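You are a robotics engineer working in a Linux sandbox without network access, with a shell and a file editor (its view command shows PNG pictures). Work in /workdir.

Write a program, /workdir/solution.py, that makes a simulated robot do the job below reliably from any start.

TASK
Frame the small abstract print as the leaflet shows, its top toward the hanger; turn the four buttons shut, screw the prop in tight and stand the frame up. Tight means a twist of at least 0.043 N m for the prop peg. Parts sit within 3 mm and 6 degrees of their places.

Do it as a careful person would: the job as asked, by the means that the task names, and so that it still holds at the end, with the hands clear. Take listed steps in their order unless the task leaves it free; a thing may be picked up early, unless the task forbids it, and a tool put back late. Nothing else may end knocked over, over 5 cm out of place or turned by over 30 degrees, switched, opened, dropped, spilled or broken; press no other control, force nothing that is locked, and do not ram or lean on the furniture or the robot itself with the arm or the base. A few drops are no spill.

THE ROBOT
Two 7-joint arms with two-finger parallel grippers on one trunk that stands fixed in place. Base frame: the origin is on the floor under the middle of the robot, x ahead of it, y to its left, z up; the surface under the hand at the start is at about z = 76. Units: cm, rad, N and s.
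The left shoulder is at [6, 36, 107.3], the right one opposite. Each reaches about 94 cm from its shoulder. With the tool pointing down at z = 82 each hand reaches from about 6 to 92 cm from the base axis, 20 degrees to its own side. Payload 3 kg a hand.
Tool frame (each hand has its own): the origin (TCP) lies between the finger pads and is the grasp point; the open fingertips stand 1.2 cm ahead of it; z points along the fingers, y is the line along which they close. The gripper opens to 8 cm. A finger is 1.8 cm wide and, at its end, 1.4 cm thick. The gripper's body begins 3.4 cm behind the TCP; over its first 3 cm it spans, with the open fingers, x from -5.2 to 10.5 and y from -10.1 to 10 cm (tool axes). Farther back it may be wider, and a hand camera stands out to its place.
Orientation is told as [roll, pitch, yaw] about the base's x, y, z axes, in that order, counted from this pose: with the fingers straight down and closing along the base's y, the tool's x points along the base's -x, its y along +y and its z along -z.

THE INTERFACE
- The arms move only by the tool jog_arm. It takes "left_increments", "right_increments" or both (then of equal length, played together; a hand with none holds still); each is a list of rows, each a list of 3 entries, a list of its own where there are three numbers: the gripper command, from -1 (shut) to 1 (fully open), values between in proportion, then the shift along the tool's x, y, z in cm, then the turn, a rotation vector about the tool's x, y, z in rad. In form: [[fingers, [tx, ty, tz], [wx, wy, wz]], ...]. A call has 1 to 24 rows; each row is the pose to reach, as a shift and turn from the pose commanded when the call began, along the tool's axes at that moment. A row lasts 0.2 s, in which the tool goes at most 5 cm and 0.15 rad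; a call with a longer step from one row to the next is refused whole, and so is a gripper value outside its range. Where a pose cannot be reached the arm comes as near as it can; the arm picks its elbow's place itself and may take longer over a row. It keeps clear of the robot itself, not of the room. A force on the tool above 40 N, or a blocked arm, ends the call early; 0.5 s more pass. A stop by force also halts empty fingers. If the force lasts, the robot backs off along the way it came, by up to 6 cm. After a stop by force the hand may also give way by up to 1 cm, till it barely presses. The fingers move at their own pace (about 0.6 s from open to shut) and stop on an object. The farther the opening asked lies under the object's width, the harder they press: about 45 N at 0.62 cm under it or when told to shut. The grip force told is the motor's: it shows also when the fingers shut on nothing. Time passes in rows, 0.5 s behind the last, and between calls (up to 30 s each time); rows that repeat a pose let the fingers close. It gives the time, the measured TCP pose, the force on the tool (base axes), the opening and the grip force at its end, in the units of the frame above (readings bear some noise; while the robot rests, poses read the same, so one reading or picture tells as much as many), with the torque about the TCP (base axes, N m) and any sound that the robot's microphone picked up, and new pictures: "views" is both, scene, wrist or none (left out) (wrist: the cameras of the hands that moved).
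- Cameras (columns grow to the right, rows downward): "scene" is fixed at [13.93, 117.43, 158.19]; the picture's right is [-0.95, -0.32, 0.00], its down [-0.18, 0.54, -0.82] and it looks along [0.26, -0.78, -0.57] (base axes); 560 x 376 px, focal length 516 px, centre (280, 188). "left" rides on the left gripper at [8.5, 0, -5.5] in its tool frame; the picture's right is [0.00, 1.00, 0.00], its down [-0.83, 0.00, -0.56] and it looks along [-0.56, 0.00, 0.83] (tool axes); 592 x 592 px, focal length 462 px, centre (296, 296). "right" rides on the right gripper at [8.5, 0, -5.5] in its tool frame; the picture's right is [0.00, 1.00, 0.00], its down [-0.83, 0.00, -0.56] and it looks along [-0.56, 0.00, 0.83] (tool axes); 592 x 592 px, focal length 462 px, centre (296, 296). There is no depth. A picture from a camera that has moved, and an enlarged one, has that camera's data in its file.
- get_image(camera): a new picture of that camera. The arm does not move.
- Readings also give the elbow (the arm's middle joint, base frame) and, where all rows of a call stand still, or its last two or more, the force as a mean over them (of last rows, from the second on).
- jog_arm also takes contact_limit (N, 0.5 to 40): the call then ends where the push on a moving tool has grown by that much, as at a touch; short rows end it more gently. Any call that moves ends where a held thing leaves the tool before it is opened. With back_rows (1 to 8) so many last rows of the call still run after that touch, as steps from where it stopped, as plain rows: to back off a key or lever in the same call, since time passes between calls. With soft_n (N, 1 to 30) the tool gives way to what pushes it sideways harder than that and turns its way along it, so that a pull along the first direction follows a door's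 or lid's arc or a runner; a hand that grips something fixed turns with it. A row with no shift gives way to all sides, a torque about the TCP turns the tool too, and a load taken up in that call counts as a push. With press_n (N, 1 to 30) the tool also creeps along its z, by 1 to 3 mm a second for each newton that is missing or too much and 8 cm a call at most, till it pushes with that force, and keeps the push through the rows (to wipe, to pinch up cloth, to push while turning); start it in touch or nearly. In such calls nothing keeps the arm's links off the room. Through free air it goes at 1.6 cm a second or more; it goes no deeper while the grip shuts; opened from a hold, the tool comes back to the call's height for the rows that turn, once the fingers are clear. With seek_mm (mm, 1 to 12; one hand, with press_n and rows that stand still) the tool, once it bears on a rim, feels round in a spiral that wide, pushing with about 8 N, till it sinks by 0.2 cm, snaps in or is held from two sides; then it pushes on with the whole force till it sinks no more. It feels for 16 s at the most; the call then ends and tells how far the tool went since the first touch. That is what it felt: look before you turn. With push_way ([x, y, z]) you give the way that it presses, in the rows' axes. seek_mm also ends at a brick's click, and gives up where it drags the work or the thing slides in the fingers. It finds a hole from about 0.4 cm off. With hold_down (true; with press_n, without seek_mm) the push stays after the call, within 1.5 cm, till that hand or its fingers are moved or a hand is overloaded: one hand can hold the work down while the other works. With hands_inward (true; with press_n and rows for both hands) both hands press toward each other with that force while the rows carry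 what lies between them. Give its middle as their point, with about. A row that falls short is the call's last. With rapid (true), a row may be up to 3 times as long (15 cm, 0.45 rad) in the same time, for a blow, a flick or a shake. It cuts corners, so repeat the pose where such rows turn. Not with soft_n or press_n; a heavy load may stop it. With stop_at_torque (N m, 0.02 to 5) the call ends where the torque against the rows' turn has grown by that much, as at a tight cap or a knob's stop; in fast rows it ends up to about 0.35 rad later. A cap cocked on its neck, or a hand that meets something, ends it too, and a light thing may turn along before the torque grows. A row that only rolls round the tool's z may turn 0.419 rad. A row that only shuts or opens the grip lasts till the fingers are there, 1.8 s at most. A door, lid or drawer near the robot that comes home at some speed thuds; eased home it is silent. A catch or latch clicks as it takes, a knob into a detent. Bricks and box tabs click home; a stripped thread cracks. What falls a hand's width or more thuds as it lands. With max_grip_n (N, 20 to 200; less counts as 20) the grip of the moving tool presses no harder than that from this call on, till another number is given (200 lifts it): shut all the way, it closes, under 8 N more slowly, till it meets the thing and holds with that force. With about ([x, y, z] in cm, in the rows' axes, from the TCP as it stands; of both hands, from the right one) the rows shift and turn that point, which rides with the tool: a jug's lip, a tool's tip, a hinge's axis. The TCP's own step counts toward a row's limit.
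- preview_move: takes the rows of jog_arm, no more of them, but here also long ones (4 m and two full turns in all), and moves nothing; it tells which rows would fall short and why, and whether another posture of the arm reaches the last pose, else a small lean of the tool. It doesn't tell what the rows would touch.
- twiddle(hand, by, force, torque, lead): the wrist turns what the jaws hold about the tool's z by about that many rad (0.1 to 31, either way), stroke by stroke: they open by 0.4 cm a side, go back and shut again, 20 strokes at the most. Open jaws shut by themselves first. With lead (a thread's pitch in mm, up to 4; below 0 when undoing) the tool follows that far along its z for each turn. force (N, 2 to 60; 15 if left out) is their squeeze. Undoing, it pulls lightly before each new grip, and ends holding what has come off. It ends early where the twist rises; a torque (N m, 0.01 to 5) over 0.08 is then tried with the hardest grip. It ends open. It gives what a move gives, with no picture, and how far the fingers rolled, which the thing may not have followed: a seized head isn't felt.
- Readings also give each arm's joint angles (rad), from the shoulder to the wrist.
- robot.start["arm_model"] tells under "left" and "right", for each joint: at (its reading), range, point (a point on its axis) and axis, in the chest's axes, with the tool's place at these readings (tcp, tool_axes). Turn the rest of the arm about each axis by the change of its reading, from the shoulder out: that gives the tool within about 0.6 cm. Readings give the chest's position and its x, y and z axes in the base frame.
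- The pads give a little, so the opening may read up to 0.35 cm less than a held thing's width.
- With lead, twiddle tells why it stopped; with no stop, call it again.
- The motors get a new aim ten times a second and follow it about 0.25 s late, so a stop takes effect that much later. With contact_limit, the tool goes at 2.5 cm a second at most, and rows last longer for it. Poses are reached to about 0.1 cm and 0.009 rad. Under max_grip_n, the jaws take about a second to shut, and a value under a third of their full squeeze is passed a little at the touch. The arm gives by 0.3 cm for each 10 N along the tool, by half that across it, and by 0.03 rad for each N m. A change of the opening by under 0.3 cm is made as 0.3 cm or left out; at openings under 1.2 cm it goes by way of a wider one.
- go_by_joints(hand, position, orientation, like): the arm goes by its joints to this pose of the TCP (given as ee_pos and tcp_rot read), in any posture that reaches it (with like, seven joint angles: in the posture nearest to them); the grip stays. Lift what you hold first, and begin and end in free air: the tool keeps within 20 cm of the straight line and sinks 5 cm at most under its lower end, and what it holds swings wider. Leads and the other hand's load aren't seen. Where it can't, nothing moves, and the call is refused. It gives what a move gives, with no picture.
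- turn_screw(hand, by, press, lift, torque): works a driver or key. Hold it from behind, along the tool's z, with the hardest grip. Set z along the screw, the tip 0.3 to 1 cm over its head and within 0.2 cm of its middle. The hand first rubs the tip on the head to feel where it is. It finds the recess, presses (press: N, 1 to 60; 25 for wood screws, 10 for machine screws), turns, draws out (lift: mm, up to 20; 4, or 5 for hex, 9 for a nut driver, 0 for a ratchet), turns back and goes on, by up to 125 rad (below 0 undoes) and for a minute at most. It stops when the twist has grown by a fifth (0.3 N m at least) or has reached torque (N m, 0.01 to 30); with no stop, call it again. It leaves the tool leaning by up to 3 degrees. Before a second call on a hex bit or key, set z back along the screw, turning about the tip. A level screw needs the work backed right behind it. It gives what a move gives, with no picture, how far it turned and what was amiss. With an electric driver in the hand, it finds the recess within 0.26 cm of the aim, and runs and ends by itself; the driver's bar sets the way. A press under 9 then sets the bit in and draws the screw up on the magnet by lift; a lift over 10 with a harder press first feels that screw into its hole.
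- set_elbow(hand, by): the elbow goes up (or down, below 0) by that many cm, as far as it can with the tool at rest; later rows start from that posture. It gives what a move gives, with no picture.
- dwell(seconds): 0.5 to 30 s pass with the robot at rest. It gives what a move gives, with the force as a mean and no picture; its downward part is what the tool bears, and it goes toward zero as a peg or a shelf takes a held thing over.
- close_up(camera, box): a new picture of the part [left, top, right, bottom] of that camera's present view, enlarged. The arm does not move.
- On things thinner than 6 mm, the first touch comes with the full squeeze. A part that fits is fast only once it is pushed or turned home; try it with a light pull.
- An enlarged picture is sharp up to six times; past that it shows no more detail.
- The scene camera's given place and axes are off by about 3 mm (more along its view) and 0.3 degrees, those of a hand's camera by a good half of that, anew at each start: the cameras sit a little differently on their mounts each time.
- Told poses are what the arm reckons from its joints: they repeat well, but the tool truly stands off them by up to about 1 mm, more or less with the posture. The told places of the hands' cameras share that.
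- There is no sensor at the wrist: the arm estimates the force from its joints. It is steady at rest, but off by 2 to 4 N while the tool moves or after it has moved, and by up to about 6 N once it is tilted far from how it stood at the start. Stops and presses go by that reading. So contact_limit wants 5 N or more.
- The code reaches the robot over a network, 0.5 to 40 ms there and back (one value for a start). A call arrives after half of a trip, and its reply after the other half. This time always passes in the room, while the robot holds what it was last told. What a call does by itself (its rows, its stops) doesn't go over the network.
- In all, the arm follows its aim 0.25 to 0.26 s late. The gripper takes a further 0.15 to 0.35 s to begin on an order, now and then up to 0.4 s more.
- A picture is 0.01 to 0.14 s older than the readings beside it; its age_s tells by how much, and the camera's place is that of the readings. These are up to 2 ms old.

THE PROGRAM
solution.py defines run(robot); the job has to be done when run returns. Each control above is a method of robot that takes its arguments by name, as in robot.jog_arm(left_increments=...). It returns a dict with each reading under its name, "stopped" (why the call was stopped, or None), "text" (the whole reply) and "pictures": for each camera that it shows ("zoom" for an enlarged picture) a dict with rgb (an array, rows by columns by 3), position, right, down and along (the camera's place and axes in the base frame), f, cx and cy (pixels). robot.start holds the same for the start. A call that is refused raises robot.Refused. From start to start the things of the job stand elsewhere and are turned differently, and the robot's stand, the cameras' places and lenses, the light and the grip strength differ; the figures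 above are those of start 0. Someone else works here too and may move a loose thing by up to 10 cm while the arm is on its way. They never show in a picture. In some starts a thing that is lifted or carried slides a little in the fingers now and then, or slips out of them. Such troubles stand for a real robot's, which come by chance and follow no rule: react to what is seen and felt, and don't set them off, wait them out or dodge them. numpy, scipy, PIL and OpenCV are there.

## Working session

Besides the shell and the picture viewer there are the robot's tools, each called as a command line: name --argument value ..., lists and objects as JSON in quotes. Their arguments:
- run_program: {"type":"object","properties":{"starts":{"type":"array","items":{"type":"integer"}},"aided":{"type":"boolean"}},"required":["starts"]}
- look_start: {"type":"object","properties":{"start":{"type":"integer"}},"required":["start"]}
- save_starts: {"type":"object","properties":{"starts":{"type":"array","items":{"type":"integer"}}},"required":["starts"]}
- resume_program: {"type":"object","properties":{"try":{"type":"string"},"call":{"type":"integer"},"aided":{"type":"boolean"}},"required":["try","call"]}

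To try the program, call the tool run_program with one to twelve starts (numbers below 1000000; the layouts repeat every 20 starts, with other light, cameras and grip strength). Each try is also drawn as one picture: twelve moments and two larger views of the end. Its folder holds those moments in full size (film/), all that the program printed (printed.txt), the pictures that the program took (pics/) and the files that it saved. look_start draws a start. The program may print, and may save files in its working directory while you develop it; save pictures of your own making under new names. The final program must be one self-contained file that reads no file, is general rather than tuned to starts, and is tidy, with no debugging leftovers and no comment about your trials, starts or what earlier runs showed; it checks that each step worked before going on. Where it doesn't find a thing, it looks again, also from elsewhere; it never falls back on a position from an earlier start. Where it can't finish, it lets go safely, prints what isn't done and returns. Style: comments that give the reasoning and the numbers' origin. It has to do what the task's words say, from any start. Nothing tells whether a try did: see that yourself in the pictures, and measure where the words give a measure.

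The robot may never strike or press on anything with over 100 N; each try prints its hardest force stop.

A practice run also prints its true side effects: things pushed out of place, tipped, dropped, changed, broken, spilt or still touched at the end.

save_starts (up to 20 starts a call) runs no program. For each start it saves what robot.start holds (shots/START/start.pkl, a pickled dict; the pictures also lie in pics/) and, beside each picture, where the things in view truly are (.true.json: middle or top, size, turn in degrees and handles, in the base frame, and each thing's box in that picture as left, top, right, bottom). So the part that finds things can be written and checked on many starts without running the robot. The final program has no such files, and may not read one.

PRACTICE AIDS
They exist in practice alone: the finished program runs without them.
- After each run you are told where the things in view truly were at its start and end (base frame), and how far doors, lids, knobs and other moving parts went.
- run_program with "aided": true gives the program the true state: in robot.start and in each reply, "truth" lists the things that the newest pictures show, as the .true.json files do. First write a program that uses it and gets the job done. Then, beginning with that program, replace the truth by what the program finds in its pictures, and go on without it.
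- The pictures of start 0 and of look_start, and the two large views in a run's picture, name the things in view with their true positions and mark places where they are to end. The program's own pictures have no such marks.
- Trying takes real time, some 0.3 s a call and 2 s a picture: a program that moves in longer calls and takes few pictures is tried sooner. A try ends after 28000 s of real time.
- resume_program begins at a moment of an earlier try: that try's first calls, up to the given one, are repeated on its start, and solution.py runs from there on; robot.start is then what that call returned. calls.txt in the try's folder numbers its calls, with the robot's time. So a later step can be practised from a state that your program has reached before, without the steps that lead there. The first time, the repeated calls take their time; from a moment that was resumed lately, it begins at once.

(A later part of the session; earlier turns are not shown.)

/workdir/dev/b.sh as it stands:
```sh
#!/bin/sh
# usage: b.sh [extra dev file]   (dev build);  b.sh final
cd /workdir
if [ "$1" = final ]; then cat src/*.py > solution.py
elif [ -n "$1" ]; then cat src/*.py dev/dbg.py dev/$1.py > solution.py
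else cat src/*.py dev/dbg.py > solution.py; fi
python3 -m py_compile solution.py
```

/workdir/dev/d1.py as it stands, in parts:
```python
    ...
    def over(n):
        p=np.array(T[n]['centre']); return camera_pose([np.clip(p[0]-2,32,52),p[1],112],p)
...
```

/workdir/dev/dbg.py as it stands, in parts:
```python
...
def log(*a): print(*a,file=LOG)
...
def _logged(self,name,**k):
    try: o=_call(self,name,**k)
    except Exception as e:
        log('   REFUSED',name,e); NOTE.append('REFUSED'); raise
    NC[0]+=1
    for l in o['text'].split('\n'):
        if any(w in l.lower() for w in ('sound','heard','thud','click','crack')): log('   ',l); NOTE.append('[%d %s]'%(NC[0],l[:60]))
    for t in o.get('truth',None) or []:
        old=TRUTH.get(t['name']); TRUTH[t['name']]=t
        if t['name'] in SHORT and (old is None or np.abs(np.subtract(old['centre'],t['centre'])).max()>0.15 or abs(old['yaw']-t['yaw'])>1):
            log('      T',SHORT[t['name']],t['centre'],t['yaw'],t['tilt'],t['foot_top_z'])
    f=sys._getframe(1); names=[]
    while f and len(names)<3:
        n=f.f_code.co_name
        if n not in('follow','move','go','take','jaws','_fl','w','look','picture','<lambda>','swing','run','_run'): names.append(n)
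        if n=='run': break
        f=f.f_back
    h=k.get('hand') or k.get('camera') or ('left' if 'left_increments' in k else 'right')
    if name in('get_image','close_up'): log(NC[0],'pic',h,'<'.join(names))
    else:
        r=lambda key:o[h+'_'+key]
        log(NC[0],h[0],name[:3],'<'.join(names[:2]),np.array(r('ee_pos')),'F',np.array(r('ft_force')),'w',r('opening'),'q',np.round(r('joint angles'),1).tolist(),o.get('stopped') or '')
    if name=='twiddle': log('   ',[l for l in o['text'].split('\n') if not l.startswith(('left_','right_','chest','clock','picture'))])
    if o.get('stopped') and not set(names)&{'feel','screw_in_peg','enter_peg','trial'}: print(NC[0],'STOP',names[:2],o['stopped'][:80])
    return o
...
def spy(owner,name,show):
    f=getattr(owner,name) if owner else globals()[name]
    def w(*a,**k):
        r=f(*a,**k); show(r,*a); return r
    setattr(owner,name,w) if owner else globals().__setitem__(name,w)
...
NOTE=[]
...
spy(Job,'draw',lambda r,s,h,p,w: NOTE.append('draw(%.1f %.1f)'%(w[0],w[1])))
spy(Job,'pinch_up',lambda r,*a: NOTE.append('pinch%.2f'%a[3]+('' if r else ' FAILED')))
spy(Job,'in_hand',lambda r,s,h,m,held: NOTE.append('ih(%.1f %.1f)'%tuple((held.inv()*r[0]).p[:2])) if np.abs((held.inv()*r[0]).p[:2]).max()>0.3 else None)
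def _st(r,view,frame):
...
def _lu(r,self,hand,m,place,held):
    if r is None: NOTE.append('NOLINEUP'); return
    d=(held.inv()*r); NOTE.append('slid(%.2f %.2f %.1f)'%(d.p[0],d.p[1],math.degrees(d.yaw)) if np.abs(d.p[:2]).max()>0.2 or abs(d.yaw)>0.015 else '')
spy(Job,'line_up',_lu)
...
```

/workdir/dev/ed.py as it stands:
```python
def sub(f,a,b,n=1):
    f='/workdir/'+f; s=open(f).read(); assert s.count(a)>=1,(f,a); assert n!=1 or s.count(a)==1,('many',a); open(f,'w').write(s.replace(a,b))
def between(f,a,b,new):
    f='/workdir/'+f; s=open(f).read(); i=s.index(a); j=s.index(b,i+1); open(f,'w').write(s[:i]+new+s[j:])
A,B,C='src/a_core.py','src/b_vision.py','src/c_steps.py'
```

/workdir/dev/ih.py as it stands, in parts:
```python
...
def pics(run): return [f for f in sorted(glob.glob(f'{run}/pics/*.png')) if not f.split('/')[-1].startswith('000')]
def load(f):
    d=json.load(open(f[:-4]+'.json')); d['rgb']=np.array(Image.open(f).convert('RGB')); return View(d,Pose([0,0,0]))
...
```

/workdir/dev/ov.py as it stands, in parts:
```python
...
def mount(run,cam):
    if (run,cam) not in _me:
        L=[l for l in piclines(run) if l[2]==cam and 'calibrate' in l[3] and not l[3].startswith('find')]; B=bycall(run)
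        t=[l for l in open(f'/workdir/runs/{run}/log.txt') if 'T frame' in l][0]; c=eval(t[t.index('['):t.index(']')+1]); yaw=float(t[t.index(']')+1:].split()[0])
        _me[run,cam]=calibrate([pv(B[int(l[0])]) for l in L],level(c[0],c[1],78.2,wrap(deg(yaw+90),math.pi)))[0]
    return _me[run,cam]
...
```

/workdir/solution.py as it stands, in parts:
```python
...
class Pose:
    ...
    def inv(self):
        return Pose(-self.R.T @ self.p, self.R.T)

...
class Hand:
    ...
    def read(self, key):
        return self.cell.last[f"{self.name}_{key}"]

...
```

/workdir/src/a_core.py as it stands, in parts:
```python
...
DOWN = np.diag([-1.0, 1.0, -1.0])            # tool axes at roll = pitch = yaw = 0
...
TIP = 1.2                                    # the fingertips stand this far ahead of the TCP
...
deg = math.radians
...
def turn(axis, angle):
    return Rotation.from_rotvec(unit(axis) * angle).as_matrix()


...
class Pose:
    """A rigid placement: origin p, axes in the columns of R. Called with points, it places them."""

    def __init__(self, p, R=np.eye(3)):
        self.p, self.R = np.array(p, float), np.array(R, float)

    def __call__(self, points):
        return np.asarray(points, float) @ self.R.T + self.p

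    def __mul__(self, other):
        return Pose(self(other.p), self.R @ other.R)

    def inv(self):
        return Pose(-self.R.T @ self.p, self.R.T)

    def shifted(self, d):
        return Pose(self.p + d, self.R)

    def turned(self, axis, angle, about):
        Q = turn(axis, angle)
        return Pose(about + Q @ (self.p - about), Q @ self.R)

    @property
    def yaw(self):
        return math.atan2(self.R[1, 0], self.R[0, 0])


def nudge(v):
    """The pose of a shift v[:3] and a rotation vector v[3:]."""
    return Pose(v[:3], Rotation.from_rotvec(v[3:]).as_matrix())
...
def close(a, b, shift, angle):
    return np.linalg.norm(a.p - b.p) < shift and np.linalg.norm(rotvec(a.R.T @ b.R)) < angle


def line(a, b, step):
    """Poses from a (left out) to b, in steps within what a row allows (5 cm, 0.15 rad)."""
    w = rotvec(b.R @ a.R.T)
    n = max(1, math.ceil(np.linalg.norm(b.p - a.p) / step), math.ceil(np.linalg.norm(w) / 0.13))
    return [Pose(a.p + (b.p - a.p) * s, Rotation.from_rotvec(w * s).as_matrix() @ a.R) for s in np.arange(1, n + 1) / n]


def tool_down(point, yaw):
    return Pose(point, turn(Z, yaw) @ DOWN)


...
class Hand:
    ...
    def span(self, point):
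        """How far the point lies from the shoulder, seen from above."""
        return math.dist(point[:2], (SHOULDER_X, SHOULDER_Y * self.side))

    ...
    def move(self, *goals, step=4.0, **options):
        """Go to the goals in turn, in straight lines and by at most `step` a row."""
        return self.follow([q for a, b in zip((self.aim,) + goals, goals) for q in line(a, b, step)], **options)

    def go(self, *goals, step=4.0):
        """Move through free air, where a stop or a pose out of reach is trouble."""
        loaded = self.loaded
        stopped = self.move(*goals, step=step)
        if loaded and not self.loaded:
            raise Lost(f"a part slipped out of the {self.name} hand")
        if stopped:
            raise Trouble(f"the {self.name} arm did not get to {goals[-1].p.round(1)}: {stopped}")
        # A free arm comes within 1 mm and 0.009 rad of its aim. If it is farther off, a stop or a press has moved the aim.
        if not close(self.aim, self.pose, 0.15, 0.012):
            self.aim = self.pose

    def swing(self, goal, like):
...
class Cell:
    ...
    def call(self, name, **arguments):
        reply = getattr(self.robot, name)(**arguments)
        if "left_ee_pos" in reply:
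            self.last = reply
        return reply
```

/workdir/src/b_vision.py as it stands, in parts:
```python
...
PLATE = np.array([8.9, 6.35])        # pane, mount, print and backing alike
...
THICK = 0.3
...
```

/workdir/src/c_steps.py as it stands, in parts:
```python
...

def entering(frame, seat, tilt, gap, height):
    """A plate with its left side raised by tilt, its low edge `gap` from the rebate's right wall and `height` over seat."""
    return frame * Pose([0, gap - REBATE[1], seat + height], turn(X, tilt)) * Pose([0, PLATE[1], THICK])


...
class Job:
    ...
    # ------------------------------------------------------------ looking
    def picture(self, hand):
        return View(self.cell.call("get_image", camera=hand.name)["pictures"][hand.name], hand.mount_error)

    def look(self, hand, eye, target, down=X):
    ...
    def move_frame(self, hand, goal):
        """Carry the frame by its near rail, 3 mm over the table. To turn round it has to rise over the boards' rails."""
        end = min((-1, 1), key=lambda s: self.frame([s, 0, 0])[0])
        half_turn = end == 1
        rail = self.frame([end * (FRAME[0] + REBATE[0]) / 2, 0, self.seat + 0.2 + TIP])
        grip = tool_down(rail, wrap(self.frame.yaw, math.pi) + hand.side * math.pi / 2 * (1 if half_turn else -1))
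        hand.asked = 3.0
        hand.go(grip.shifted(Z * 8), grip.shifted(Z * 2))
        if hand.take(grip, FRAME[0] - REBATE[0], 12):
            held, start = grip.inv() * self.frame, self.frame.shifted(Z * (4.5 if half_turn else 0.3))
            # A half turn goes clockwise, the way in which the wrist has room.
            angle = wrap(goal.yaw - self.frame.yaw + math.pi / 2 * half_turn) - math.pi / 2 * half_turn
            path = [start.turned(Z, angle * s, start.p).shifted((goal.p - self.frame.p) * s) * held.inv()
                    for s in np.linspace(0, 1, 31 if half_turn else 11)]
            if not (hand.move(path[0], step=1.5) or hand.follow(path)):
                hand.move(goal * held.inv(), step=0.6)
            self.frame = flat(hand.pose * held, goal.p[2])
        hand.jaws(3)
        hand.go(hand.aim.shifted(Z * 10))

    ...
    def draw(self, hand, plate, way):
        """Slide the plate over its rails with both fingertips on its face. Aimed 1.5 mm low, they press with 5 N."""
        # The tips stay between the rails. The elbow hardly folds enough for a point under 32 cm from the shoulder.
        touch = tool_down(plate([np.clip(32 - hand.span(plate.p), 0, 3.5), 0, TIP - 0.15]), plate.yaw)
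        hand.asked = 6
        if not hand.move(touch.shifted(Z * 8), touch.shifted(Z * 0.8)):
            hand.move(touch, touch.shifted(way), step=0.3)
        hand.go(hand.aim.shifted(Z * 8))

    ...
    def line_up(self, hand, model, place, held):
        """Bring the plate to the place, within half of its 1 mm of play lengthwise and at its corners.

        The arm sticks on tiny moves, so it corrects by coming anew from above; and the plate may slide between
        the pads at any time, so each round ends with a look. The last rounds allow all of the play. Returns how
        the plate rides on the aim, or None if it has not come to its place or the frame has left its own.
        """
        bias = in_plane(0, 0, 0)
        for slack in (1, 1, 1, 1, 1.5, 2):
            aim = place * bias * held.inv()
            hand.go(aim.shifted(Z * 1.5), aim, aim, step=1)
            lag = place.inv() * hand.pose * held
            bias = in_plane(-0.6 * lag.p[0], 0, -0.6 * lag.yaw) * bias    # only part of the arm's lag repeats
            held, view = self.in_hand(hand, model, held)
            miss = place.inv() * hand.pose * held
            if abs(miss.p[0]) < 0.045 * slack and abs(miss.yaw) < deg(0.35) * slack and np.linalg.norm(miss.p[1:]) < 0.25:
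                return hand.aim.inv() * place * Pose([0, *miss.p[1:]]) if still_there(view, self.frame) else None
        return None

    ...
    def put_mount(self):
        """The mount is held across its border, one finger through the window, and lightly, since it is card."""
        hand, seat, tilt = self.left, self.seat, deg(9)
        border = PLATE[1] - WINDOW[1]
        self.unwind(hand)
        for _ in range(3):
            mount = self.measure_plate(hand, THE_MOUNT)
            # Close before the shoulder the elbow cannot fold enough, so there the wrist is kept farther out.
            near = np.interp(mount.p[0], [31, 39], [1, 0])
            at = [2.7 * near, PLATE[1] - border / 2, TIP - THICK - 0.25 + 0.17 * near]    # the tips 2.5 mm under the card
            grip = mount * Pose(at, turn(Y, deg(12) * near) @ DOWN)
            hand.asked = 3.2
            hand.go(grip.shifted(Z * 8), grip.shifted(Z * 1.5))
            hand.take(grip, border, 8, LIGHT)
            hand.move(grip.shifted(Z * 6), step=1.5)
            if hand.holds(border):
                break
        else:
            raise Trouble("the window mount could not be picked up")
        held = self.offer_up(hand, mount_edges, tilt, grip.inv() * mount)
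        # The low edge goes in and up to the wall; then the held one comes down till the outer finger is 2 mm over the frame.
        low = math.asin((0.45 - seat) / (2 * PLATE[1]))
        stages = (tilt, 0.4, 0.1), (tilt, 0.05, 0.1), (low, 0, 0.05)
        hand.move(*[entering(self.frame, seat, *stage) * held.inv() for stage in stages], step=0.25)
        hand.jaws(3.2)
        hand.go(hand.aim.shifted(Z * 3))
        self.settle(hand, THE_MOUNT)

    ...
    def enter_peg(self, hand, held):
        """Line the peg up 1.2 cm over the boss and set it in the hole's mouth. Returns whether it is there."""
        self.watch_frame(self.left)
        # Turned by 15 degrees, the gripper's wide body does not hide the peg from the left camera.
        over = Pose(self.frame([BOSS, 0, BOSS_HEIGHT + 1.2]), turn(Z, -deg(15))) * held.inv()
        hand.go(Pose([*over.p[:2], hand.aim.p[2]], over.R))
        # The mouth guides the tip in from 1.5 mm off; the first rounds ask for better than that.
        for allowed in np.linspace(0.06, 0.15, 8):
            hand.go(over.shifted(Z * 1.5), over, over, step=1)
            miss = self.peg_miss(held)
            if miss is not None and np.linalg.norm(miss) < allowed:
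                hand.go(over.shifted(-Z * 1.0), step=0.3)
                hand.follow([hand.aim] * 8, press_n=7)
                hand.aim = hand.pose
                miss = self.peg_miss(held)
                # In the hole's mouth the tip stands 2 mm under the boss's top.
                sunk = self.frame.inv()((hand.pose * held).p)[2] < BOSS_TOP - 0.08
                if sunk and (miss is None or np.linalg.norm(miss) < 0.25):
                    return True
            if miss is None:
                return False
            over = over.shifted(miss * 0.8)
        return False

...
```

```bash
cd /workdir && cat > /tmp/e.py <<'EOF'
exec(open('/workdir/dev/ed.py').read())
sub('dev/dbg.py','''    d=(held.inv()*r[0]); NOTE''','''    if r is None: NOTE.append('NOLINEUP'); return
    d=(held.inv()*r); NOTE''')
sub('dev/dbg.py','''spy(Job,'pinch_up',lambda r,*a: NOTE.append('pinch'+('' if r else ' FAILED')))''','''spy(Job,'pinch_up',lambda r,*a: NOTE.append('pinch%.2f'%a[3]+('' if r else ' FAILED')))
spy(Job,'in_hand',lambda r,s,h,m,held: NOTE.append('ih(%.1f %.1f)'%tuple((held.inv()*r[0]).p[:2])) if np.abs((held.inv()*r[0]).p[:2]).max()>0.3 else None)''')
EOF
python3 /tmp/e.py && dev/b.sh final && python3 dev/lint.py; dev/b.sh; grep -c NOLINEUP solution.py; awk '/place_frame/{f=1} f' runs/062_start77/log.txt | sed 's/  */ /g' | cut -c1-330 | head -60
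```

```text
local unused backing_edges {'eye'}
self calls not methods: {'frame'}
lines 1280 longest 132
1
52 l jog move_frame<place_frame [22.13 1.01 80.36] F [-0.2 -0.8 -0.2] w 3.03 q [-0.6, -0.6, 2.0, 2.6, 1.3, 0.6, 1.9] 
53 l jog move_frame<place_frame [22.2 0.96 78.37] F [-0.2 -1.6 0.4] w 3.03 q [-0.7, -0.7, 2.1, 2.6, 1.3, 0.6, 1.8] 
54 l jog move_frame<place_frame [22.18 0.96 78.42] F [-0.2 -1.6 0.2] w 1.52 q [-0.7, -0.7, 2.1, 2.6, 1.3, 0.6, 1.8] 
 T frame [32.0, 1.6, 81.6] -87.0 0 [80.4, 82.8]
55 l jog move_frame<place_frame [22.18 1.04 82.87] F [-0.7 -1.6 -0.6] w 1.52 q [-0.5, -0.6, 1.8, 2.7, 1.2, 0.7, 2.0] 
 T frame [42.4, 1.3, 81.6] 133.0 0 [80.3, 82.8]
56 l jog move_frame<place_frame [49.4 8.03 82.86] F [-0.3 -1.1 -1.8] w 1.52 q [-1.7, -0.5, 2.3, 2.3, 0.7, 0.6, -0.7] 
 T frame [45.4, 1.2, 81.5] 90.0 0 [80.4, 82.7]
57 l jog move_frame<place_frame [55.17 1.32 82.84] F [-0.5 -0.3 -1.6] w 1.52 q [-1.9, -0.6, 2.5, 2.0, 0.6, 0.7, -1.3] 
 T frame [45.3, 1.2, 77.5] 90.0 1 [76.2, 78.7]
58 l jog move_frame<place_frame [55.05 1.25 78.85] F [ 0.1 -0.4 -1.1] w 1.52 q [-1.9, -0.7, 2.5, 2.0, 0.7, 0.6, -1.4] stopped in row 8 (left hand): the force on the tool passed its limit at 40 N (the readings are from after the stop); the commanded pose is now the measured one
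 T frame [45.4, 1.2, 77.1] 90.0 0 [76.0, 78.3]
59 l jog move_frame<place_frame [55.03 1.26 79.01] F [ 0.2 -0.5 -0.1] w 3.0 q [-1.9, -0.7, 2.5, 2.0, 0.7, 0.6, -1.4] 
60 l jog move_frame<place_frame [55.03 1.26 88.92] F [ 1. -1.2 -0.7] w 3.0 q [-1.8, -0.6, 2.4, 2.0, 0.5, 0.8, -1.3] 
61 l jog look_down<measure [ 47.75 1.28 104. ] F [ 1.1 -2. 0.3] w 3.0 q [-1.7, -0.5, 2.1, 1.7, 0.6, 1.7, 0.3] 
62 pic left look_down<measure<measure_frame
 fit frame_edges [45.38 1.06 78.2 ] -0.05 d [ 0.11 -0.22 0. ] [ 0. -0. 0.08] [0.86 1. 1. 1. ]
63 l jog unwind<pick_by_edge [ 34.85 12.01 116.54] F [ 0.8 -0.7 1.1] w 3.0 q [-1.5, 0.7, 2.4, 2.3, -0.3, 1.6, 1.0] 
64 l go_ unwind<pick_by_edge [ 35. 11.93 116.62] F [-0.2 -0.6 -0.8] w 3.0 q [0.0, -0.5, 0.5, 2.2, 0.3, 1.6, 0.4] 
65 l jog look_down<measure [ 32.67 25.87 104.47] F [ 0.5 -2.5 0.2] w 3.0 q [-0.1, -0.4, 0.5, 2.5, 0.1, 1.6, 0.4] 
66 pic left look_down<measure<measure_plate
 fit cool_edges [30.81 35.08 78.9 ] -0.92 d [-0.16 0.26 0. ] [-0. -0. -0.14] [1. 1. 1. 1.]
67 l jog draw<pick_by_edge [34.32 35.01 80.77] F [-0.6 -0.9 1.3] w 5.99 q [-1.5, -0.1, 1.7, 3.0, 0.6, 0.1, -0.4] 
 T pane [30.9, 35.5, 78.7] -91.0 0 [78.6, 78.9]
68 l jog draw<pick_by_edge [34.5 35.49 80.1 ] F [-1.9 -8.9 30.4] w 5.99 q [-2.0, -0.1, 2.3, 3.0, 0.8, 0.1, -0.5] 
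 T pane [30.6, 35.8, 78.7] -91.0 0 [78.6, 78.9]
69 l jog draw<pick_by_edge [34.29 35.71 87.93] F [-0.1 -0.8 -1.1] w 5.99 q [-1.0, -0.9, 1.3, 3.0, 1.2, 1.0, -0.8] 
70 l jog unwind<pick_by_edge [ 34.92 12.03 116.69] F [ 1.2 -1.3 0.1] w 5.99 q [-0.8, -1.0, 0.9, 2.2, 0.7, 1.9, -0.1] 
71 l go_ unwind<pick_by_edge [ 34.94 11.97 116.64] F [ 0.6 -0.3 0.7] w 5.99 q [0.0, -0.5, 0.5, 2.2, 0.3, 1.6, 0.4] 
72 l jog look_down<measure [ 32.64 26.79 104.5 ] F [ 1.4 -1.5 0.6] w 5.99 q [-0.1, -0.4, 0.5, 2.5, 0.0, 1.6, 0.3] 
73 pic left look_down<measure<measure_plate
 fit cool_edges [30.72 35.77 78.9 ] -0.72 d [-0.1 -0.01 0. ] [-0. -0. 0.2] [1. 1. 1. 1.]
74 l jog pinch_up<pick_by_edge [30.77 42.64 81.44] F [ 0.5 -0.4 0.3] w 3.4 q [0.0, 0.0, -0.5, 2.9, 0.8, 0.7, -1.3] 
75 l jog pinch_up<pick_by_edge [30.74 40.97 79.01] F [ 0.2 -0.9 0.4] w 3.4 q [0.0, 0.1, -0.4, 2.9, 1.0, 0.7, -1.4] 
76 l jog pinch_up<pick_by_edge [30.72 40.98 79.24] F [ 0.3 -0.6 7.6] w 2.41 q [0.0, 0.1, -0.4, 2.9, 1.0, 0.7, -1.4] 
 T pane [30.6, 34.3, 82.2] -91.0 40 [78.0, 86.4]
77 l jog pinch_up<pick_by_edge [30.71 38.83 86.09] F [-0.4 -2.9 0.2] w 0.26 q [-0.0, -0.1, -0.5, 2.9, 0.8, 1.0, -1.2] 
 T pane [30.7, 34.5, 87.1] -91.0 42 [82.8, 91.5]
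78 l jog pinch_up<pick_by_edge [30.76 38.91 91.15] F [-0.5 -1.5 -1.8] w 0.26 q [-0.1, -0.4, -0.5, 2.9, 0.6, 1.1, -1.0] 
79 r jog measure<measure_frame [ 45.38 -15.37 101.15] F [2.1 2.5 0.4] w 7.99 q [-0.0, -0.2, 0.2, 2.6, 1.4, 1.2, 0.8] 
80 pic right measure<measure_frame<watch_frame
 fit frame_edges [45.7 1.13 78.2 ] -0.15 d [0.32 0.07 0. ] [ 0. -0. -0.09] [1. 1. 0.9 1. ]
 T pane [45.8, -0.1, 87.3] -90.0 42 [82.9, 91.7]
81 l jog offer_up<lay_in [45.8 4.33 91.31] F [-1.3 -1.8 -1.8] w 0.26 q [0.5, 0.1, 0.0, 2.5, 1.5, 0.7, -0.8] 
82 pic right in_hand<offer_up<lay_in
 fit cool_edges [46.01 -0.27 87.44] -0.07 d [0.2 0.05 0.04] [ 0.55 -0.22 0.03] [1. 0.83 1. 0.88]
 fit cool_edges [46.01 -0.27 87.44] -0.09 d [0.2 0.05 0.05] [ 0.54 -0.24 0.01] [1. 0.83 1. 0.88]
 fit cool_edges [46.01 -0.27 87.45] -0.06 d [0.2 0.05 0.05] [ 0.55 -0.19 0.01] [1. 0.83 1. 0.88]
 fit full_frame_edges [45.54 1.07 78.2 ] -0.18 d [-0.16 -0.06 0. ] [-0. 0. -0.03] [1. 1. 0.9 1. ]
 still True [1. 1. 0.9 1. ] [-0.16 -0.06 0. ] -0.03
 T pane [45.5, -0.2, 83.0] -90.0 41 [78.7, 87.3]
83 l jog line_up<offer_up [45.47 4.24 86.95] F [-0.5 -1.2 -1.1] w 0.26 q [0.5, 0.2, 0.0, 2.4, 1.6, 0.7, -0.9] 
84 pic right in_hand<line_up<offer_up
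 fit cool_edges [45.67 -0.38 83.23] -0.14 d [0.02 0.08 0.06] [-0.03 0.08 0.06] [0.5 0.5 1. 1. ]
 fit cool_edges [45.67 -0.38 83.23] -0.15 d [0.02 0.08 0.06] [-0.02 0.05 0.07] [0.5 0.5 1. 1. ]
 fit cool_edges [45.67 -1.92 81.84] -0.11 d [ 0.02 -2. 0.05] [-1.26 -0.01 0.17] [0.5 0.33 0.75 1. ]
 fit full_frame_edges [45.54 1.1 78.2 ] -0.13 d [-0.16 -0.03 0. ] [-0. -0. 0.02] [1. 1. 0.9 1. ]
 still True [1. 1. 0.9 1. ] [-0.16 -0.03 0. ] 0.02
```

```bash
cd /workdir && grep -h -B1 -A1 'move_frame' runs/060_start77/log.txt | sed 's/  */ /g' | cut -c1-200 | head -40
```

```text
 fit frame_edges [31.97 1.51 78.2 ] 2.52 d [ 0.04 0.07 -0. ] [ 0. 0. -0.01] [1. 1. 1. 1.]
52 l jog move_frame<place_frame [22.34 1.24 80.27] F [ 0.5 -0.6 0.3] w 3.03 q [-0.6, -0.6, 2.0, 2.6, 1.2, 0.6, 1.9] 
53 l jog move_frame<place_frame [22.06 0.94 78.43] F [-0.4 -0.6 1.2] w 3.03 q [-0.7, -0.7, 2.1, 2.6, 1.3, 0.6, 1.8] 
54 l jog move_frame<place_frame [22.04 0.93 78.43] F [-0.8 0. 0.5] w 1.52 q [-0.7, -0.7, 2.1, 2.6, 1.3, 0.6, 1.9] 
 T frame [31.8, 1.5, 81.6] -88.0 0 [80.4, 82.9]
55 l jog move_frame<place_frame [22.02 0.95 82.95] F [ 0.5 -1.5 -2.1] w 1.52 q [-0.5, -0.6, 1.8, 2.7, 1.1, 0.6, 2.0] 
 T frame [42.3, 1.1, 81.6] 133.0 1 [80.3, 82.9]
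56 l jog move_frame<place_frame [49.33 7.84 82.97] F [-0.1 -1.7 -1.8] w 1.52 q [-1.7, -0.5, 2.3, 2.3, 0.7, 0.6, -0.7] 
 T frame [45.2, 1.1, 81.6] 90.0 1 [80.3, 82.9]
57 l jog move_frame<place_frame [54.95 1.21 83.02] F [ 0. -0.3 -1.9] w 1.52 q [-1.9, -0.6, 2.5, 2.0, 0.6, 0.7, -1.3] 
 T frame [45.2, 1.1, 77.2] 90.0 0 [76.0, 78.4]
58 l jog move_frame<place_frame [54.96 1.21 78.55] F [-0.2 -1.5 -1.5] w 1.52 q [-1.9, -0.7, 2.5, 2.0, 0.7, 0.6, -1.4] 
59 l jog move_frame<place_frame [54.89 1.12 78.54] F [-0.1 -1.8 -0.1] w 3.0 q [-1.9, -0.7, 2.5, 2.0, 0.7, 0.6, -1.4] 
60 l jog move_frame<place_frame [54.95 1.16 88.52] F [ 0.1 -0.8 -0.7] w 3.0 q [-1.8, -0.5, 2.4, 2.0, 0.5, 0.8, -1.3] 
61 l jog look_down<measure [ 47.59 1.19 103.94] F [ 0.6 -1.1 -0.9] w 3.0 q [-1.7, -0.5, 2.1, 1.7, 0.6, 1.7, 0.3] 
```

```bash
cd /workdir && grep -h 'draw<' runs/062_*/log.txt | sed 's/  */ /g' | cut -c1-130; for r in runs/051* runs/06*; do echo -n "$r: "; grep ' still ' $r/log.txt | sed -E 's/.*\] \[ *([-0-9.]+) +([-0-9.]+) .*\] (.*)/\1,\2/' | tr '\n' ' '; echo; done
```

```text
64 l jog draw<pick_by_edge [48.08 50.06 80.77] F [-0.1 0.4 -1. ] w 6.03 q [-0.4, 0.3, 0.0, 2.6, -0.0, 0.3, -0.3] 
65 l jog draw<pick_by_edge [48.13 50.7 80.12] F [-0.8 -0.7 3.8] w 6.01 q [-0.4, 0.3, 0.0, 2.6, -0.0, 0.3, -0.3] 
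66 l jog draw<pick_by_edge [48.12 50.72 87.95] F [-0.4 1.1 -0.6] w 6.03 q [-0.4, 0.1, 0.0, 2.6, 0.0, 0.5, -0.3] 
71 l jog draw<pick_by_edge [48.15 50.41 80.79] F [-0.1 -0.3 -1.2] w 6.03 q [-0.3, 0.3, 0.0, 2.6, -0.0, 0.3, -0.3] 
72 l jog draw<pick_by_edge [48.16 50.65 80.12] F [ 0.3 -1. 0.5] w 6.03 q [-0.3, 0.3, 0.0, 2.6, -0.0, 0.3, -0.3] 
73 l jog draw<pick_by_edge [48.16 50.76 87.96] F [-0.5 1.4 -0.1] w 6.03 q [-0.3, 0.1, 0.0, 2.6, 0.0, 0.5, -0.3] 
64 l jog draw<pick_by_edge [66.13 40.31 80.83] F [-0.3 1.4 0.6] w 6.02 q [-0.4, 0.6, 0.3, 2.0, -0.3, 0.6, 0.2] 
65 l jog draw<pick_by_edge [66.18 40.9 80.13] F [ 1.6 -1.7 3.9] w 6.02 q [-0.4, 0.6, 0.3, 2.0, -0.3, 0.6, 0.2] 
66 l jog draw<pick_by_edge [66.1 41.06 87.85] F [ 0.4 0. -1.4] w 6.02 q [-0.4, 0.4, 0.3, 2.0, -0.2, 0.7, 0.1] 
64 l jog draw<pick_by_edge [35.18 48.47 80.84] F [ 0.8 -1.6 -0.1] w 6.03 q [-0.2, 0.0, -0.2, 3.0, 0.1, 0.1, -0.5] 
65 l jog draw<pick_by_edge [35.27 49.14 80.15] F [-0.5 -3.2 6. ] w 6.01 q [-0.3, 0.1, -0.1, 2.9, 0.1, 0.1, -0.5] 
66 l jog draw<pick_by_edge [35.17 49.19 87.86] F [-0.1 -1.3 -0.9] w 6.03 q [-0.3, -0.3, -0.2, 3.0, -0.1, 0.4, -0.3] 
67 l jog draw<pick_by_edge [34.32 35.01 80.77] F [-0.6 -0.9 1.3] w 5.99 q [-1.5, -0.1, 1.7, 3.0, 0.6, 0.1, -0.4] 
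68 l jog draw<pick_by_edge [34.5 35.49 80.1 ] F [-1.9 -8.9 30.4] w 5.99 q [-2.0, -0.1, 2.3, 3.0, 0.8, 0.1, -0.5] 
69 l jog draw<pick_by_edge [34.29 35.71 87.93] F [-0.1 -0.8 -1.1] w 5.99 q [-1.0, -0.9, 1.3, 3.0, 1.2, 1.0, -0.8] 
runs/051_start41: -0.01,-0.03 -0.01,-0.01 0.02,-0.01 0.01,-0.01 0.03,-0.02 0.02,-0.02 
runs/051_start42: 0.,-0.01 0.01,-0. -0.,-0.01 -0.01,-0. -0.01,-0.03 -0.01,-0.01 0.01,0.03 0.,0.03 
runs/051_start43: -0.01,-0.02 -0.02,-0.02 -0.01,-0.01 -0.01,0.01 0.01,0. 0.01,0.01 0.04,0.02 0.03,0.01 
runs/051_start44: -0.03,-0.03 -0.03,-0.03 0.02,-0.02 0.01,-0. 0.02,0.01 0.,0.02 -0.01,-0.02 -0.04,0. 
runs/051_start45: -0.,-0.05 -0.01,-0.04 0.02,-0.02 0.02,-0. -0.03,-0.02 -0.04,-0.01 0.02,-0.02 -0.01,-0.02 
runs/051_start53: -0.02,-0.02 -0.,-0.01 0.02,0.02 0.01,0.02 -0.02,0.01 -0.04,0.03 0.01,0.03 -0.,0.01 
runs/051_start59: 0.02,-0.02 0.01,-0.02 -0.01,-0.03 -0.,-0.01 0.,-0.01 -0.01,-0. -0.,0.05 -0.,0.02 
runs/051_start72: 0.05,0.02 0.03,0.04 0.04,-0.01 0.01,-0.01 0.02,-0.05 -0.02,-0.04 0.04,-0.03 -0.02,-0.01 
runs/060_start41: -0.01,-0.02 -0.01,-0.03 0.02,-0.01 -0.01,-0.01 0.03,-0. 0.02,-0.01 0.02,0.03 -0.,0.03 
runs/060_start61: 0.01,-0.08 -0.,-0.06 0.03,-0.02 0.,-0. 0.08,-0.04 0.06,-0.03 0.,-0.03 -0.03,-0.02 
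runs/060_start65: -0.02,0.02 -0.02,0.02 0.01,-0.01 0.,-0.01 0.01,-0.01 0.,-0.01 0.02,-0. 0.,0. 
runs/060_start69: 0.02,-0.04 -0.,-0.01 0.01,-0.02 0.03,-0.01 -0.04,-0. -0.02,0.01 0.02,-0.05 0.01,-0.03 
runs/060_start73: -0.07,-0. -0.07,0.01 0.02,-0.01 -0.,-0. 0.02,-0.06 -0.01,-0.02 -0.02,0.03 -0.02,0.02 
runs/060_start77: -0.01,0.06 -0.02,0.06 -0.02,-0.02 -0.01,0.01 -0.01,-0.04 -0.04,-0.02 -0.05,0.09 -0.04,0.07 
runs/061_start69: -0.05,-0.04 -0.06,0. 0.03,-0.03 -0.01,0. -0.02,-0.05 -0.07,-0.02 0.02,0.03 -0.05,0.01 
runs/061_start73: 0.01,-0.05 0.02,-0.05 0.02,-0.01 -0.,0. 0.,0.01 -0.03,0.04 0.05,0.03 0.03,0.02 
runs/062_start20: -0.05,0.03 -0.04,0.02 
runs/062_start69: -0.06,-0.1 -0.1,-0.06 
runs/062_start73: -0.01,-0.06 -0.02,-0.05 
runs/062_start77: -0.16,-0.06 -0.16,-0.03 
```

```bash
cd /workdir && python3 - <<'EOF'
exec(open('/workdir/dev/ih.py').read().split("if __name__")[0])
run='/workdir/runs/062_start77'
L=[l for l in open(run+'/log.txt') if ' pic ' in l[:9]]
P=pics(run)
for l,f in list(zip(L,P))[-4:]:
    d=json.load(open(f[:-4]+'.json')); print(l[:40].strip(),d['position'],d['along'],d['right'],d['age_s'])
EOF
grep -n '' runs/062_start77/calls.txt | sed -n 78,86p | cut -c1-200
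```

```text
73 pic left look_down<measure<measure_pl [27.99, 23.73, 112.98] [0.0799, 0.3332, -0.9395] [0.0028, 0.9424, 0.3345] 0.086
80 pic right measure<measure_frame<watch [45.55, -16.95, 111.16] [-0.0027, 0.5233, -0.8521] [1.0, -0.0033, -0.0053] 0.079
82 pic right in_hand<offer_up<lay_in [45.48, -16.98, 111.2] [0.0002, 0.5238, -0.8518] [1.0, -0.0038, -0.0021] 0.084
84 pic right in_hand<line_up<offer_up [45.48, -16.99, 111.2] [0.0, 0.5239, -0.8518] [1.0, -0.0037, -0.0022] 0.069
78:78 145.7 s jog_arm
79:79 149.1 s jog_arm
80:80 149.1 s get_image
81:81 152.1 s jog_arm
82:82 152.1 s get_image
83:83 154.0 s jog_arm
84:84 154.0 s get_image
```

```bash
cd /workdir && cat > /tmp/e.py <<'EOF'
exec(open('/workdir/dev/ed.py').read())
sub(A,'''        # A free arm comes within 1 mm and 0.009 rad of its aim. If it is farther off, a stop or a press has moved the aim.
        if not close(self.aim, self.pose, 0.15, 0.012):
            self.aim = self.pose
''','''        if not self.arrived:
            self.cell.rest()
            if not self.arrived:    # a stop or a press has moved the commanded pose
                self.aim = self.pose
''')
sub(A,'''    @property
    def loaded(self):''','''    @property
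    def arrived(self):
        """A free arm comes within 1 mm and 0.009 rad of its aim."""
        return close(self.aim, self.pose, 0.15, 0.012)

    @property
    def loaded(self):''')
sub(A,'''            self.last = reply
        return reply
''','''            self.last = reply
        return reply

    def rest(self):
        """Let the arms come to rest. When a call returns, they may still have a millimetre or two to go."""
        self.call("dwell", seconds=0.6)
''')
sub(C,'''    def picture(self, hand):
''','''    def picture(self, hand):
        self.cell.rest()    # a picture is older than the camera's place that is told with it
''')
sub(C,'hand.go(aim.shifted(Z * 1.5), aim, aim, step=1)','hand.go(aim.shifted(Z * 1.5), aim, step=1)')
sub(C,'hand.go(over.shifted(Z * 1.5), over, over, step=1)','hand.go(over.shifted(Z * 1.5), over, step=1)')
sub(C,'''                hand.move(goal * held.inv(), step=0.6)
''','''                hand.move(goal.shifted(Z * 0.4) * held.inv(), step=0.6)
                hand.move(goal.shifted(Z * 0.05) * held.inv(), step=0.08)    # slowly, so that it does not knock
''')
sub(C,'''def entering(frame''','''def from_above(hand, plate, y, depth):
    """The tool pose with the fingertips `depth` under the plate's face, at y on its cross line.

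    The elbow does not fold enough for a wrist under 32 cm from the shoulder, so for a nearer plate the hand
    goes up to 2.7 cm farther along it and leans out by up to 12 degrees, which dips the tips' corners by 1.7 mm.
    """
    near = np.interp(hand.span(plate([0, y, 0])), [26, 34], [1, 0])
    return plate * Pose([2.7 * near, y, TIP - depth + 0.17 * near], turn(Y, deg(12) * near) @ DOWN)


def entering(frame''')
sub(C,'''        # The tips stay between the rails. The elbow hardly folds enough for a point under 32 cm from the shoulder.
        touch = tool_down(plate([np.clip(32 - hand.span(plate.p), 0, 3.5), 0, TIP - 0.15]), plate.yaw)
        hand.asked = 6
''','''        touch = from_above(hand, plate, 0, 0.15)
        hand.asked = 6    # the tips then stay between the rails' ends
''')
sub(C,'''            # Close before the shoulder the elbow cannot fold enough, so there the wrist is kept farther out.
            near = np.interp(mount.p[0], [31, 39], [1, 0])
            at = [2.7 * near, PLATE[1] - border / 2, TIP - THICK - 0.25 + 0.17 * near]    # the tips 2.5 mm under the card
            grip = mount * Pose(at, turn(Y, deg(12) * near) @ DOWN)
''','''            grip = from_above(hand, mount, PLATE[1] - border / 2, THICK + 0.25)    # the tips 2.5 mm under the card
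''')
sub('dev/dbg.py','''    if name in('get_image','close_up'):''','''    if name=='dwell': pass
    elif name in('get_image','close_up'):''')
EOF
python3 /tmp/e.py && dev/b.sh final && python3 dev/lint.py && dev/b.sh && echo BUILT
```

```text
local unused backing_edges {'eye'}
self calls not methods: {'frame'}
lines 1298 longest 132
BUILT
```

run_program --starts '[73,77,61]' --aided true

```text
start 73: the program ran to its end; ended at 735 s after 374 calls; force stops 0; side effects: none; picture: runs/063_start73/film.png
truly, at the start (base frame, cm): small photo frame middle [35.8, 12.1, 77.1], turned 75.0 degrees; small pane middle [32.1, 48.4, 78.7], turned -91.0 degrees; window mount middle [32.0, 32.4, 78.7], turned -91.0 degrees; small abstract print middle [31.6, -12.6, 78.7], turned -90.0 degrees; small backing board middle [31.5, -28.6, 79.2], turned 90.0 degrees; prop peg middle [44.4, -20.7, 80.7], turned -90.0 degrees; lower left turn button middle [39.8, 3.6, 78.6], turned to 0.0 degrees (shut 0.0, open 180.0); lower right turn button middle [41.5, 18.1, 78.6], turned to 0.0 degrees (shut 0.0, open 180.0); upper right turn button middle [31.3, 20.7, 78.6], turned to 0.0 degrees (shut 0.0, open 180.0); spray bottle trigger middle [47.4, 53.6, 98.5], turned to -0.0 degrees (shut 0.0, open 20.0); spray bottle middle [48.0, 50.0, 89.5], turned -80.0 degrees; sand abstract print middle [65.7, -13.3, 76.0], its own corners [[51.5, -1.9, 76.0], [50.2, -22.9, 76.0], [79.9, -24.6, 76.0], [81.1, -3.7, 76.0]], 100% lying open; kitten print middle [65.9, -13.1, 76.1], its own corners [[51.6, -1.9, 76.1], [50.5, -22.9, 76.1], [80.1, -24.4, 76.1], [81.2, -3.4, 76.1]], 100% lying open; rust abstract print middle [66.1, -13.0, 76.1], its own corners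 [[51.7, -1.9, 76.1], [50.7, -22.9, 76.1], [80.4, -24.2, 76.1], [81.4, -3.2, 76.1]], 100% lying open; print board middle [34.1, -20.7, 77.6], turned -90.0 degrees; dry-wipe marker middle [52.6, 39.6, 76.9], turned -108.0 degrees
truly, at the end (base frame, cm): small photo frame middle [46.2, 7.9, 86.3], turned 90.0 degrees; small pane middle [46.2, 7.8, 86.2], turned -90.0 degrees; window mount middle [46.5, 8.0, 86.1], turned -90.0 degrees; small abstract print middle [46.8, 7.9, 86.0], turned -90.0 degrees; small backing board middle [47.6, 7.9, 85.9], turned 90.0 degrees; prop peg middle [49.2, 7.9, 77.7], turned -86.0 degrees; spray bottle trigger middle [47.4, 53.6, 98.5], turned to -0.0 degrees (shut 0.0, open 20.0); spray bottle middle [48.0, 50.0, 89.5], turned -80.0 degrees; pane board middle [32.1, 40.4, 77.3], turned -91.0 degrees; dry-wipe marker middle [52.6, 39.6, 76.9], turned -108.0 degrees
truly, parts that move: lower left turn button turns from 0 (shut) to 180 (open) degrees: 0 at the start, 0 to 89.3 on the way, 89.3 at the end; lower right turn button turns from 0 (shut) to 180 (open) degrees: 0 at the start, 0 to 92 on the way, 92 at the end; upper right turn button turns from 0 (shut) to 180 (open) degrees: 0 at the start, 0 to 92.1 on the way, 92.1 at the end; spray bottle trigger turns from 0 (shut) to 20 (open) degrees: -0 at the start, -0 to -0 on the way, -0 at the end; upper left turn button turns from 0 (shut) to 180 (open) degrees: 0 at the start, 0 to 90.3 on the way, 90.3 at the end; left table drawer slides from 0 (shut) to 340 (open) mm: 0 at the start, 0 to 0 on the way, 0 at the end; right table drawer slides from 0 (shut) to 340 (open) mm: 0 at the start, 0 to 0 on the way, 0 at the end
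244 SHORT left [ 35.   12.  116.7] [ 35.   14.  114.5] can: row 13 (row 13: the arm would meet the other arm; short by 1.5 cm and 0.122 rad)']
The print is framed and the frame stands.
draw(0.0 0.7) pinch1.43  0.05 0.05  0.89 0.04 0.05 draw(-0.6 0.7) pinch1.43 REFUSED ih(0.3 -0.8)  0.00 0.02 ih(0.1 0.4) ih(-0.8 -0.0) ih(0.8 -0.0)  0.15 0.33 REFUSED 0.05 0.03 b-2 b-0 b1 b0 pm0.16 pm0.03 pm0.01 tilt 39/0.72 tilt 109/0.80

start 77: the program ran to its end; ended at 711 s after 349 calls; force stops 0; side effects: none; picture: runs/063_start77/film.png
truly, at the start (base frame, cm): small photo frame middle [31.9, 1.5, 77.1], turned -87.0 degrees; small pane middle [30.7, 35.1, 78.7], turned -91.0 degrees; window mount middle [30.5, 19.1, 78.7], turned -91.0 degrees; small abstract print middle [31.9, -16.0, 78.7], turned -92.0 degrees; small backing board middle [31.4, -31.9, 79.2], turned 88.0 degrees; prop peg middle [44.3, -24.2, 80.7], turned -92.0 degrees; framing leaflet middle [69.1, 6.3, 88.4], turned -88.0 degrees; checked cloth middle [54.9, -38.2, 76.6], its own corners [[61.4, -42.8, 76.5], [63.1, -45.6, 76.3], [63.6, -45.0, 76.1], [55.2, -37.1, 77.0]], 26% lying open; tumbler middle [63.0, 31.0, 80.6], turned -90.0 degrees; desk lamp middle [71.6, 37.5, 98.8], turned -78.0 degrees; print board middle [34.2, -24.0, 77.6], turned -92.0 degrees; marker cap middle [57.5, 28.0, 76.9], turned -108.0 degrees; spray bottle trigger middle [47.4, 43.6, 98.5], turned to -0.0 degrees (shut 0.0, open 20.0); desk lamp plug middle [93.8, 24.0, 90.0], turned -90.0 degrees; sand abstract print middle [65.6, -23.3, 76.0], its own corners [[51.4, -11.9, 76.0], [50.2, -32.9, 76.0], [79.8, -34.7, 76.0], [81.1, -13.7, 76.0]], 100% lying open; kitten print middle [65.8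, -23.2, 76.1], its own corners [[51.6, -11.9, 76.1], [50.5, -32.9, 76.1], [80.1, -34.4, 76.1], [81.2, -13.5, 76.1]], 100% lying open
truly, at the end (base frame, cm): small photo frame middle [46.9, -1.2, 86.3], turned 90.0 degrees; small pane middle [46.8, -1.1, 86.2], turned -90.0 degrees; window mount middle [47.1, -1.1, 86.1], turned -90.0 degrees; small abstract print middle [47.4, -1.1, 86.0], turned -90.0 degrees; small backing board middle [48.2, -1.2, 85.9], turned 90.0 degrees; prop peg middle [49.9, -1.1, 77.7], turned -86.0 degrees; spray bottle trigger middle [47.4, 43.6, 98.5], turned to -0.0 degrees (shut 0.0, open 20.0); spray bottle middle [48.0, 40.0, 89.5], turned -80.0 degrees
truly, parts that move: spray bottle trigger turns from 0 (shut) to 20 (open) degrees: -0 at the start, -0 to -0 on the way, -0 at the end; desk lamp switch slides from 0 (shut) to 2 (open) mm: -0 at the start, -0 to -0 on the way, -0 at the end; upper left turn button turns from 0 (shut) to 180 (open) degrees: 0 at the start, 0 to 90.6 on the way, 90.6 at the end; lower left turn button turns from 0 (shut) to 180 (open) degrees: 0 at the start, 0 to 90.4 on the way, 90.3 at the end; upper right turn button turns from 0 (shut) to 180 (open) degrees: 0 at the start, 0 to 93 on the way, 93 at the end; lower right turn button turns from 0 (shut) to 180 (open) degrees: 0 at the start, 0 to 92.1 on the way, 92.1 at the end; left table drawer slides from 0 (shut) to 340 (open) mm: 0 at the start, 0 to 0 on the way, 0 at the end
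The print is framed and the frame stands.
draw(0.0 0.7) pinch1.40  -0.00 0.02  0.02 -0.00 draw(-0.6 0.7) pinch1.48 ih(0.4 0.1)  -0.03 -0.00  -0.00 -0.00 b-1 b0 b1 b0 pm0.08 pm0.06 pm0.01 tilt 38/0.79 tilt 109/0.81

start 61: the program ran to its end; ended at 694 s after 345 calls; force stops 0; side effects: none; picture: runs/063_start61/film.png
truly, at the start (base frame, cm): small photo frame middle [43.1, 6.0, 77.1], turned 80.0 degrees; small pane middle [36.3, 40.7, 78.7], turned -88.0 degrees; window mount middle [36.9, 24.7, 78.7], turned -88.0 degrees; small abstract print middle [37.0, -13.8, 78.8], turned -89.0 degrees; small backing board middle [37.3, -29.8, 79.3], turned 91.0 degrees; prop peg middle [49.8, -21.6, 80.8], turned -89.0 degrees; lower right turn button middle [48.3, 12.4, 78.6], turned to 0.0 degrees (shut 0.0, open 180.0); upper right turn button middle [38.0, 14.2, 78.6], turned to 0.0 degrees (shut 0.0, open 180.0); spray bottle trigger middle [52.4, 48.6, 98.5], turned to -0.0 degrees (shut 0.0, open 20.0); dry-wipe marker middle [57.6, 34.6, 76.9], turned -108.0 degrees; spray bottle middle [53.0, 45.0, 89.5], turned -80.0 degrees; print board middle [39.7, -21.7, 77.6], turned -89.0 degrees; pane board middle [36.6, 32.7, 77.3], turned -88.0 degrees; checked cloth middle [59.8, -33.3, 76.6], its own corners [[66.5, -37.8, 76.5], [68.1, -40.6, 76.3], [68.7, -40.0, 76.1], [60.2, -32.2, 76.9]], 26% lying open; marker cap middle [62.5, 33.0, 76.9], turned -108.0 degrees; framing leaflet middle [74.8, 11.2, 88.4], turned -87.0 degrees
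truly, at the end (base frame, cm): small photo frame middle [51.4, 4.7, 86.3], turned 90.0 degrees; small pane middle [51.4, 4.8, 86.2], turned -90.0 degrees; window mount middle [51.6, 4.8, 86.1], turned -90.0 degrees; small abstract print middle [51.9, 4.8, 86.0], turned -90.0 degrees; small backing board middle [52.8, 4.8, 86.0], turned 90.0 degrees; prop peg middle [54.4, 4.7, 77.7], turned -85.0 degrees; spray bottle trigger middle [52.4, 48.6, 98.5], turned to -0.0 degrees (shut 0.0, open 20.0); spray bottle middle [53.0, 45.0, 89.5], turned -80.0 degrees; pane board middle [36.6, 32.8, 77.3], turned -88.0 degrees
truly, parts that move: lower right turn button turns from 0 (shut) to 180 (open) degrees: 0 at the start, 0 to 92.1 on the way, 92.1 at the end; upper right turn button turns from 0 (shut) to 180 (open) degrees: 0 at the start, 0 to 92.1 on the way, 92.1 at the end; spray bottle trigger turns from 0 (shut) to 20 (open) degrees: -0 at the start, -0 to -0 on the way, -0 at the end; upper left turn button turns from 0 (shut) to 180 (open) degrees: 0 at the start, 0 to 91.1 on the way, 91 at the end; lower left turn button turns from 0 (shut) to 180 (open) degrees: 0 at the start, 0 to 91.1 on the way, 91.1 at the end; left table drawer slides from 0 (shut) to 340 (open) mm: 0 at the start, 0 to 0 on the way, 0 at the end; right table drawer slides from 0 (shut) to 340 (open) mm: 0 at the start, 0 to 0 on the way, 0 at the end
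The print is framed and the frame stands.
draw(-0.0 0.7) pinch1.46  0.06 0.03  0.04 0.05 draw(-1.6 0.7) pinch1.41  0.02 0.01  0.06 0.06 b0 b1 b1 b1 pm0.08 pm0.07 pm0.03 tilt 39/0.76 tilt 109/0.81
```

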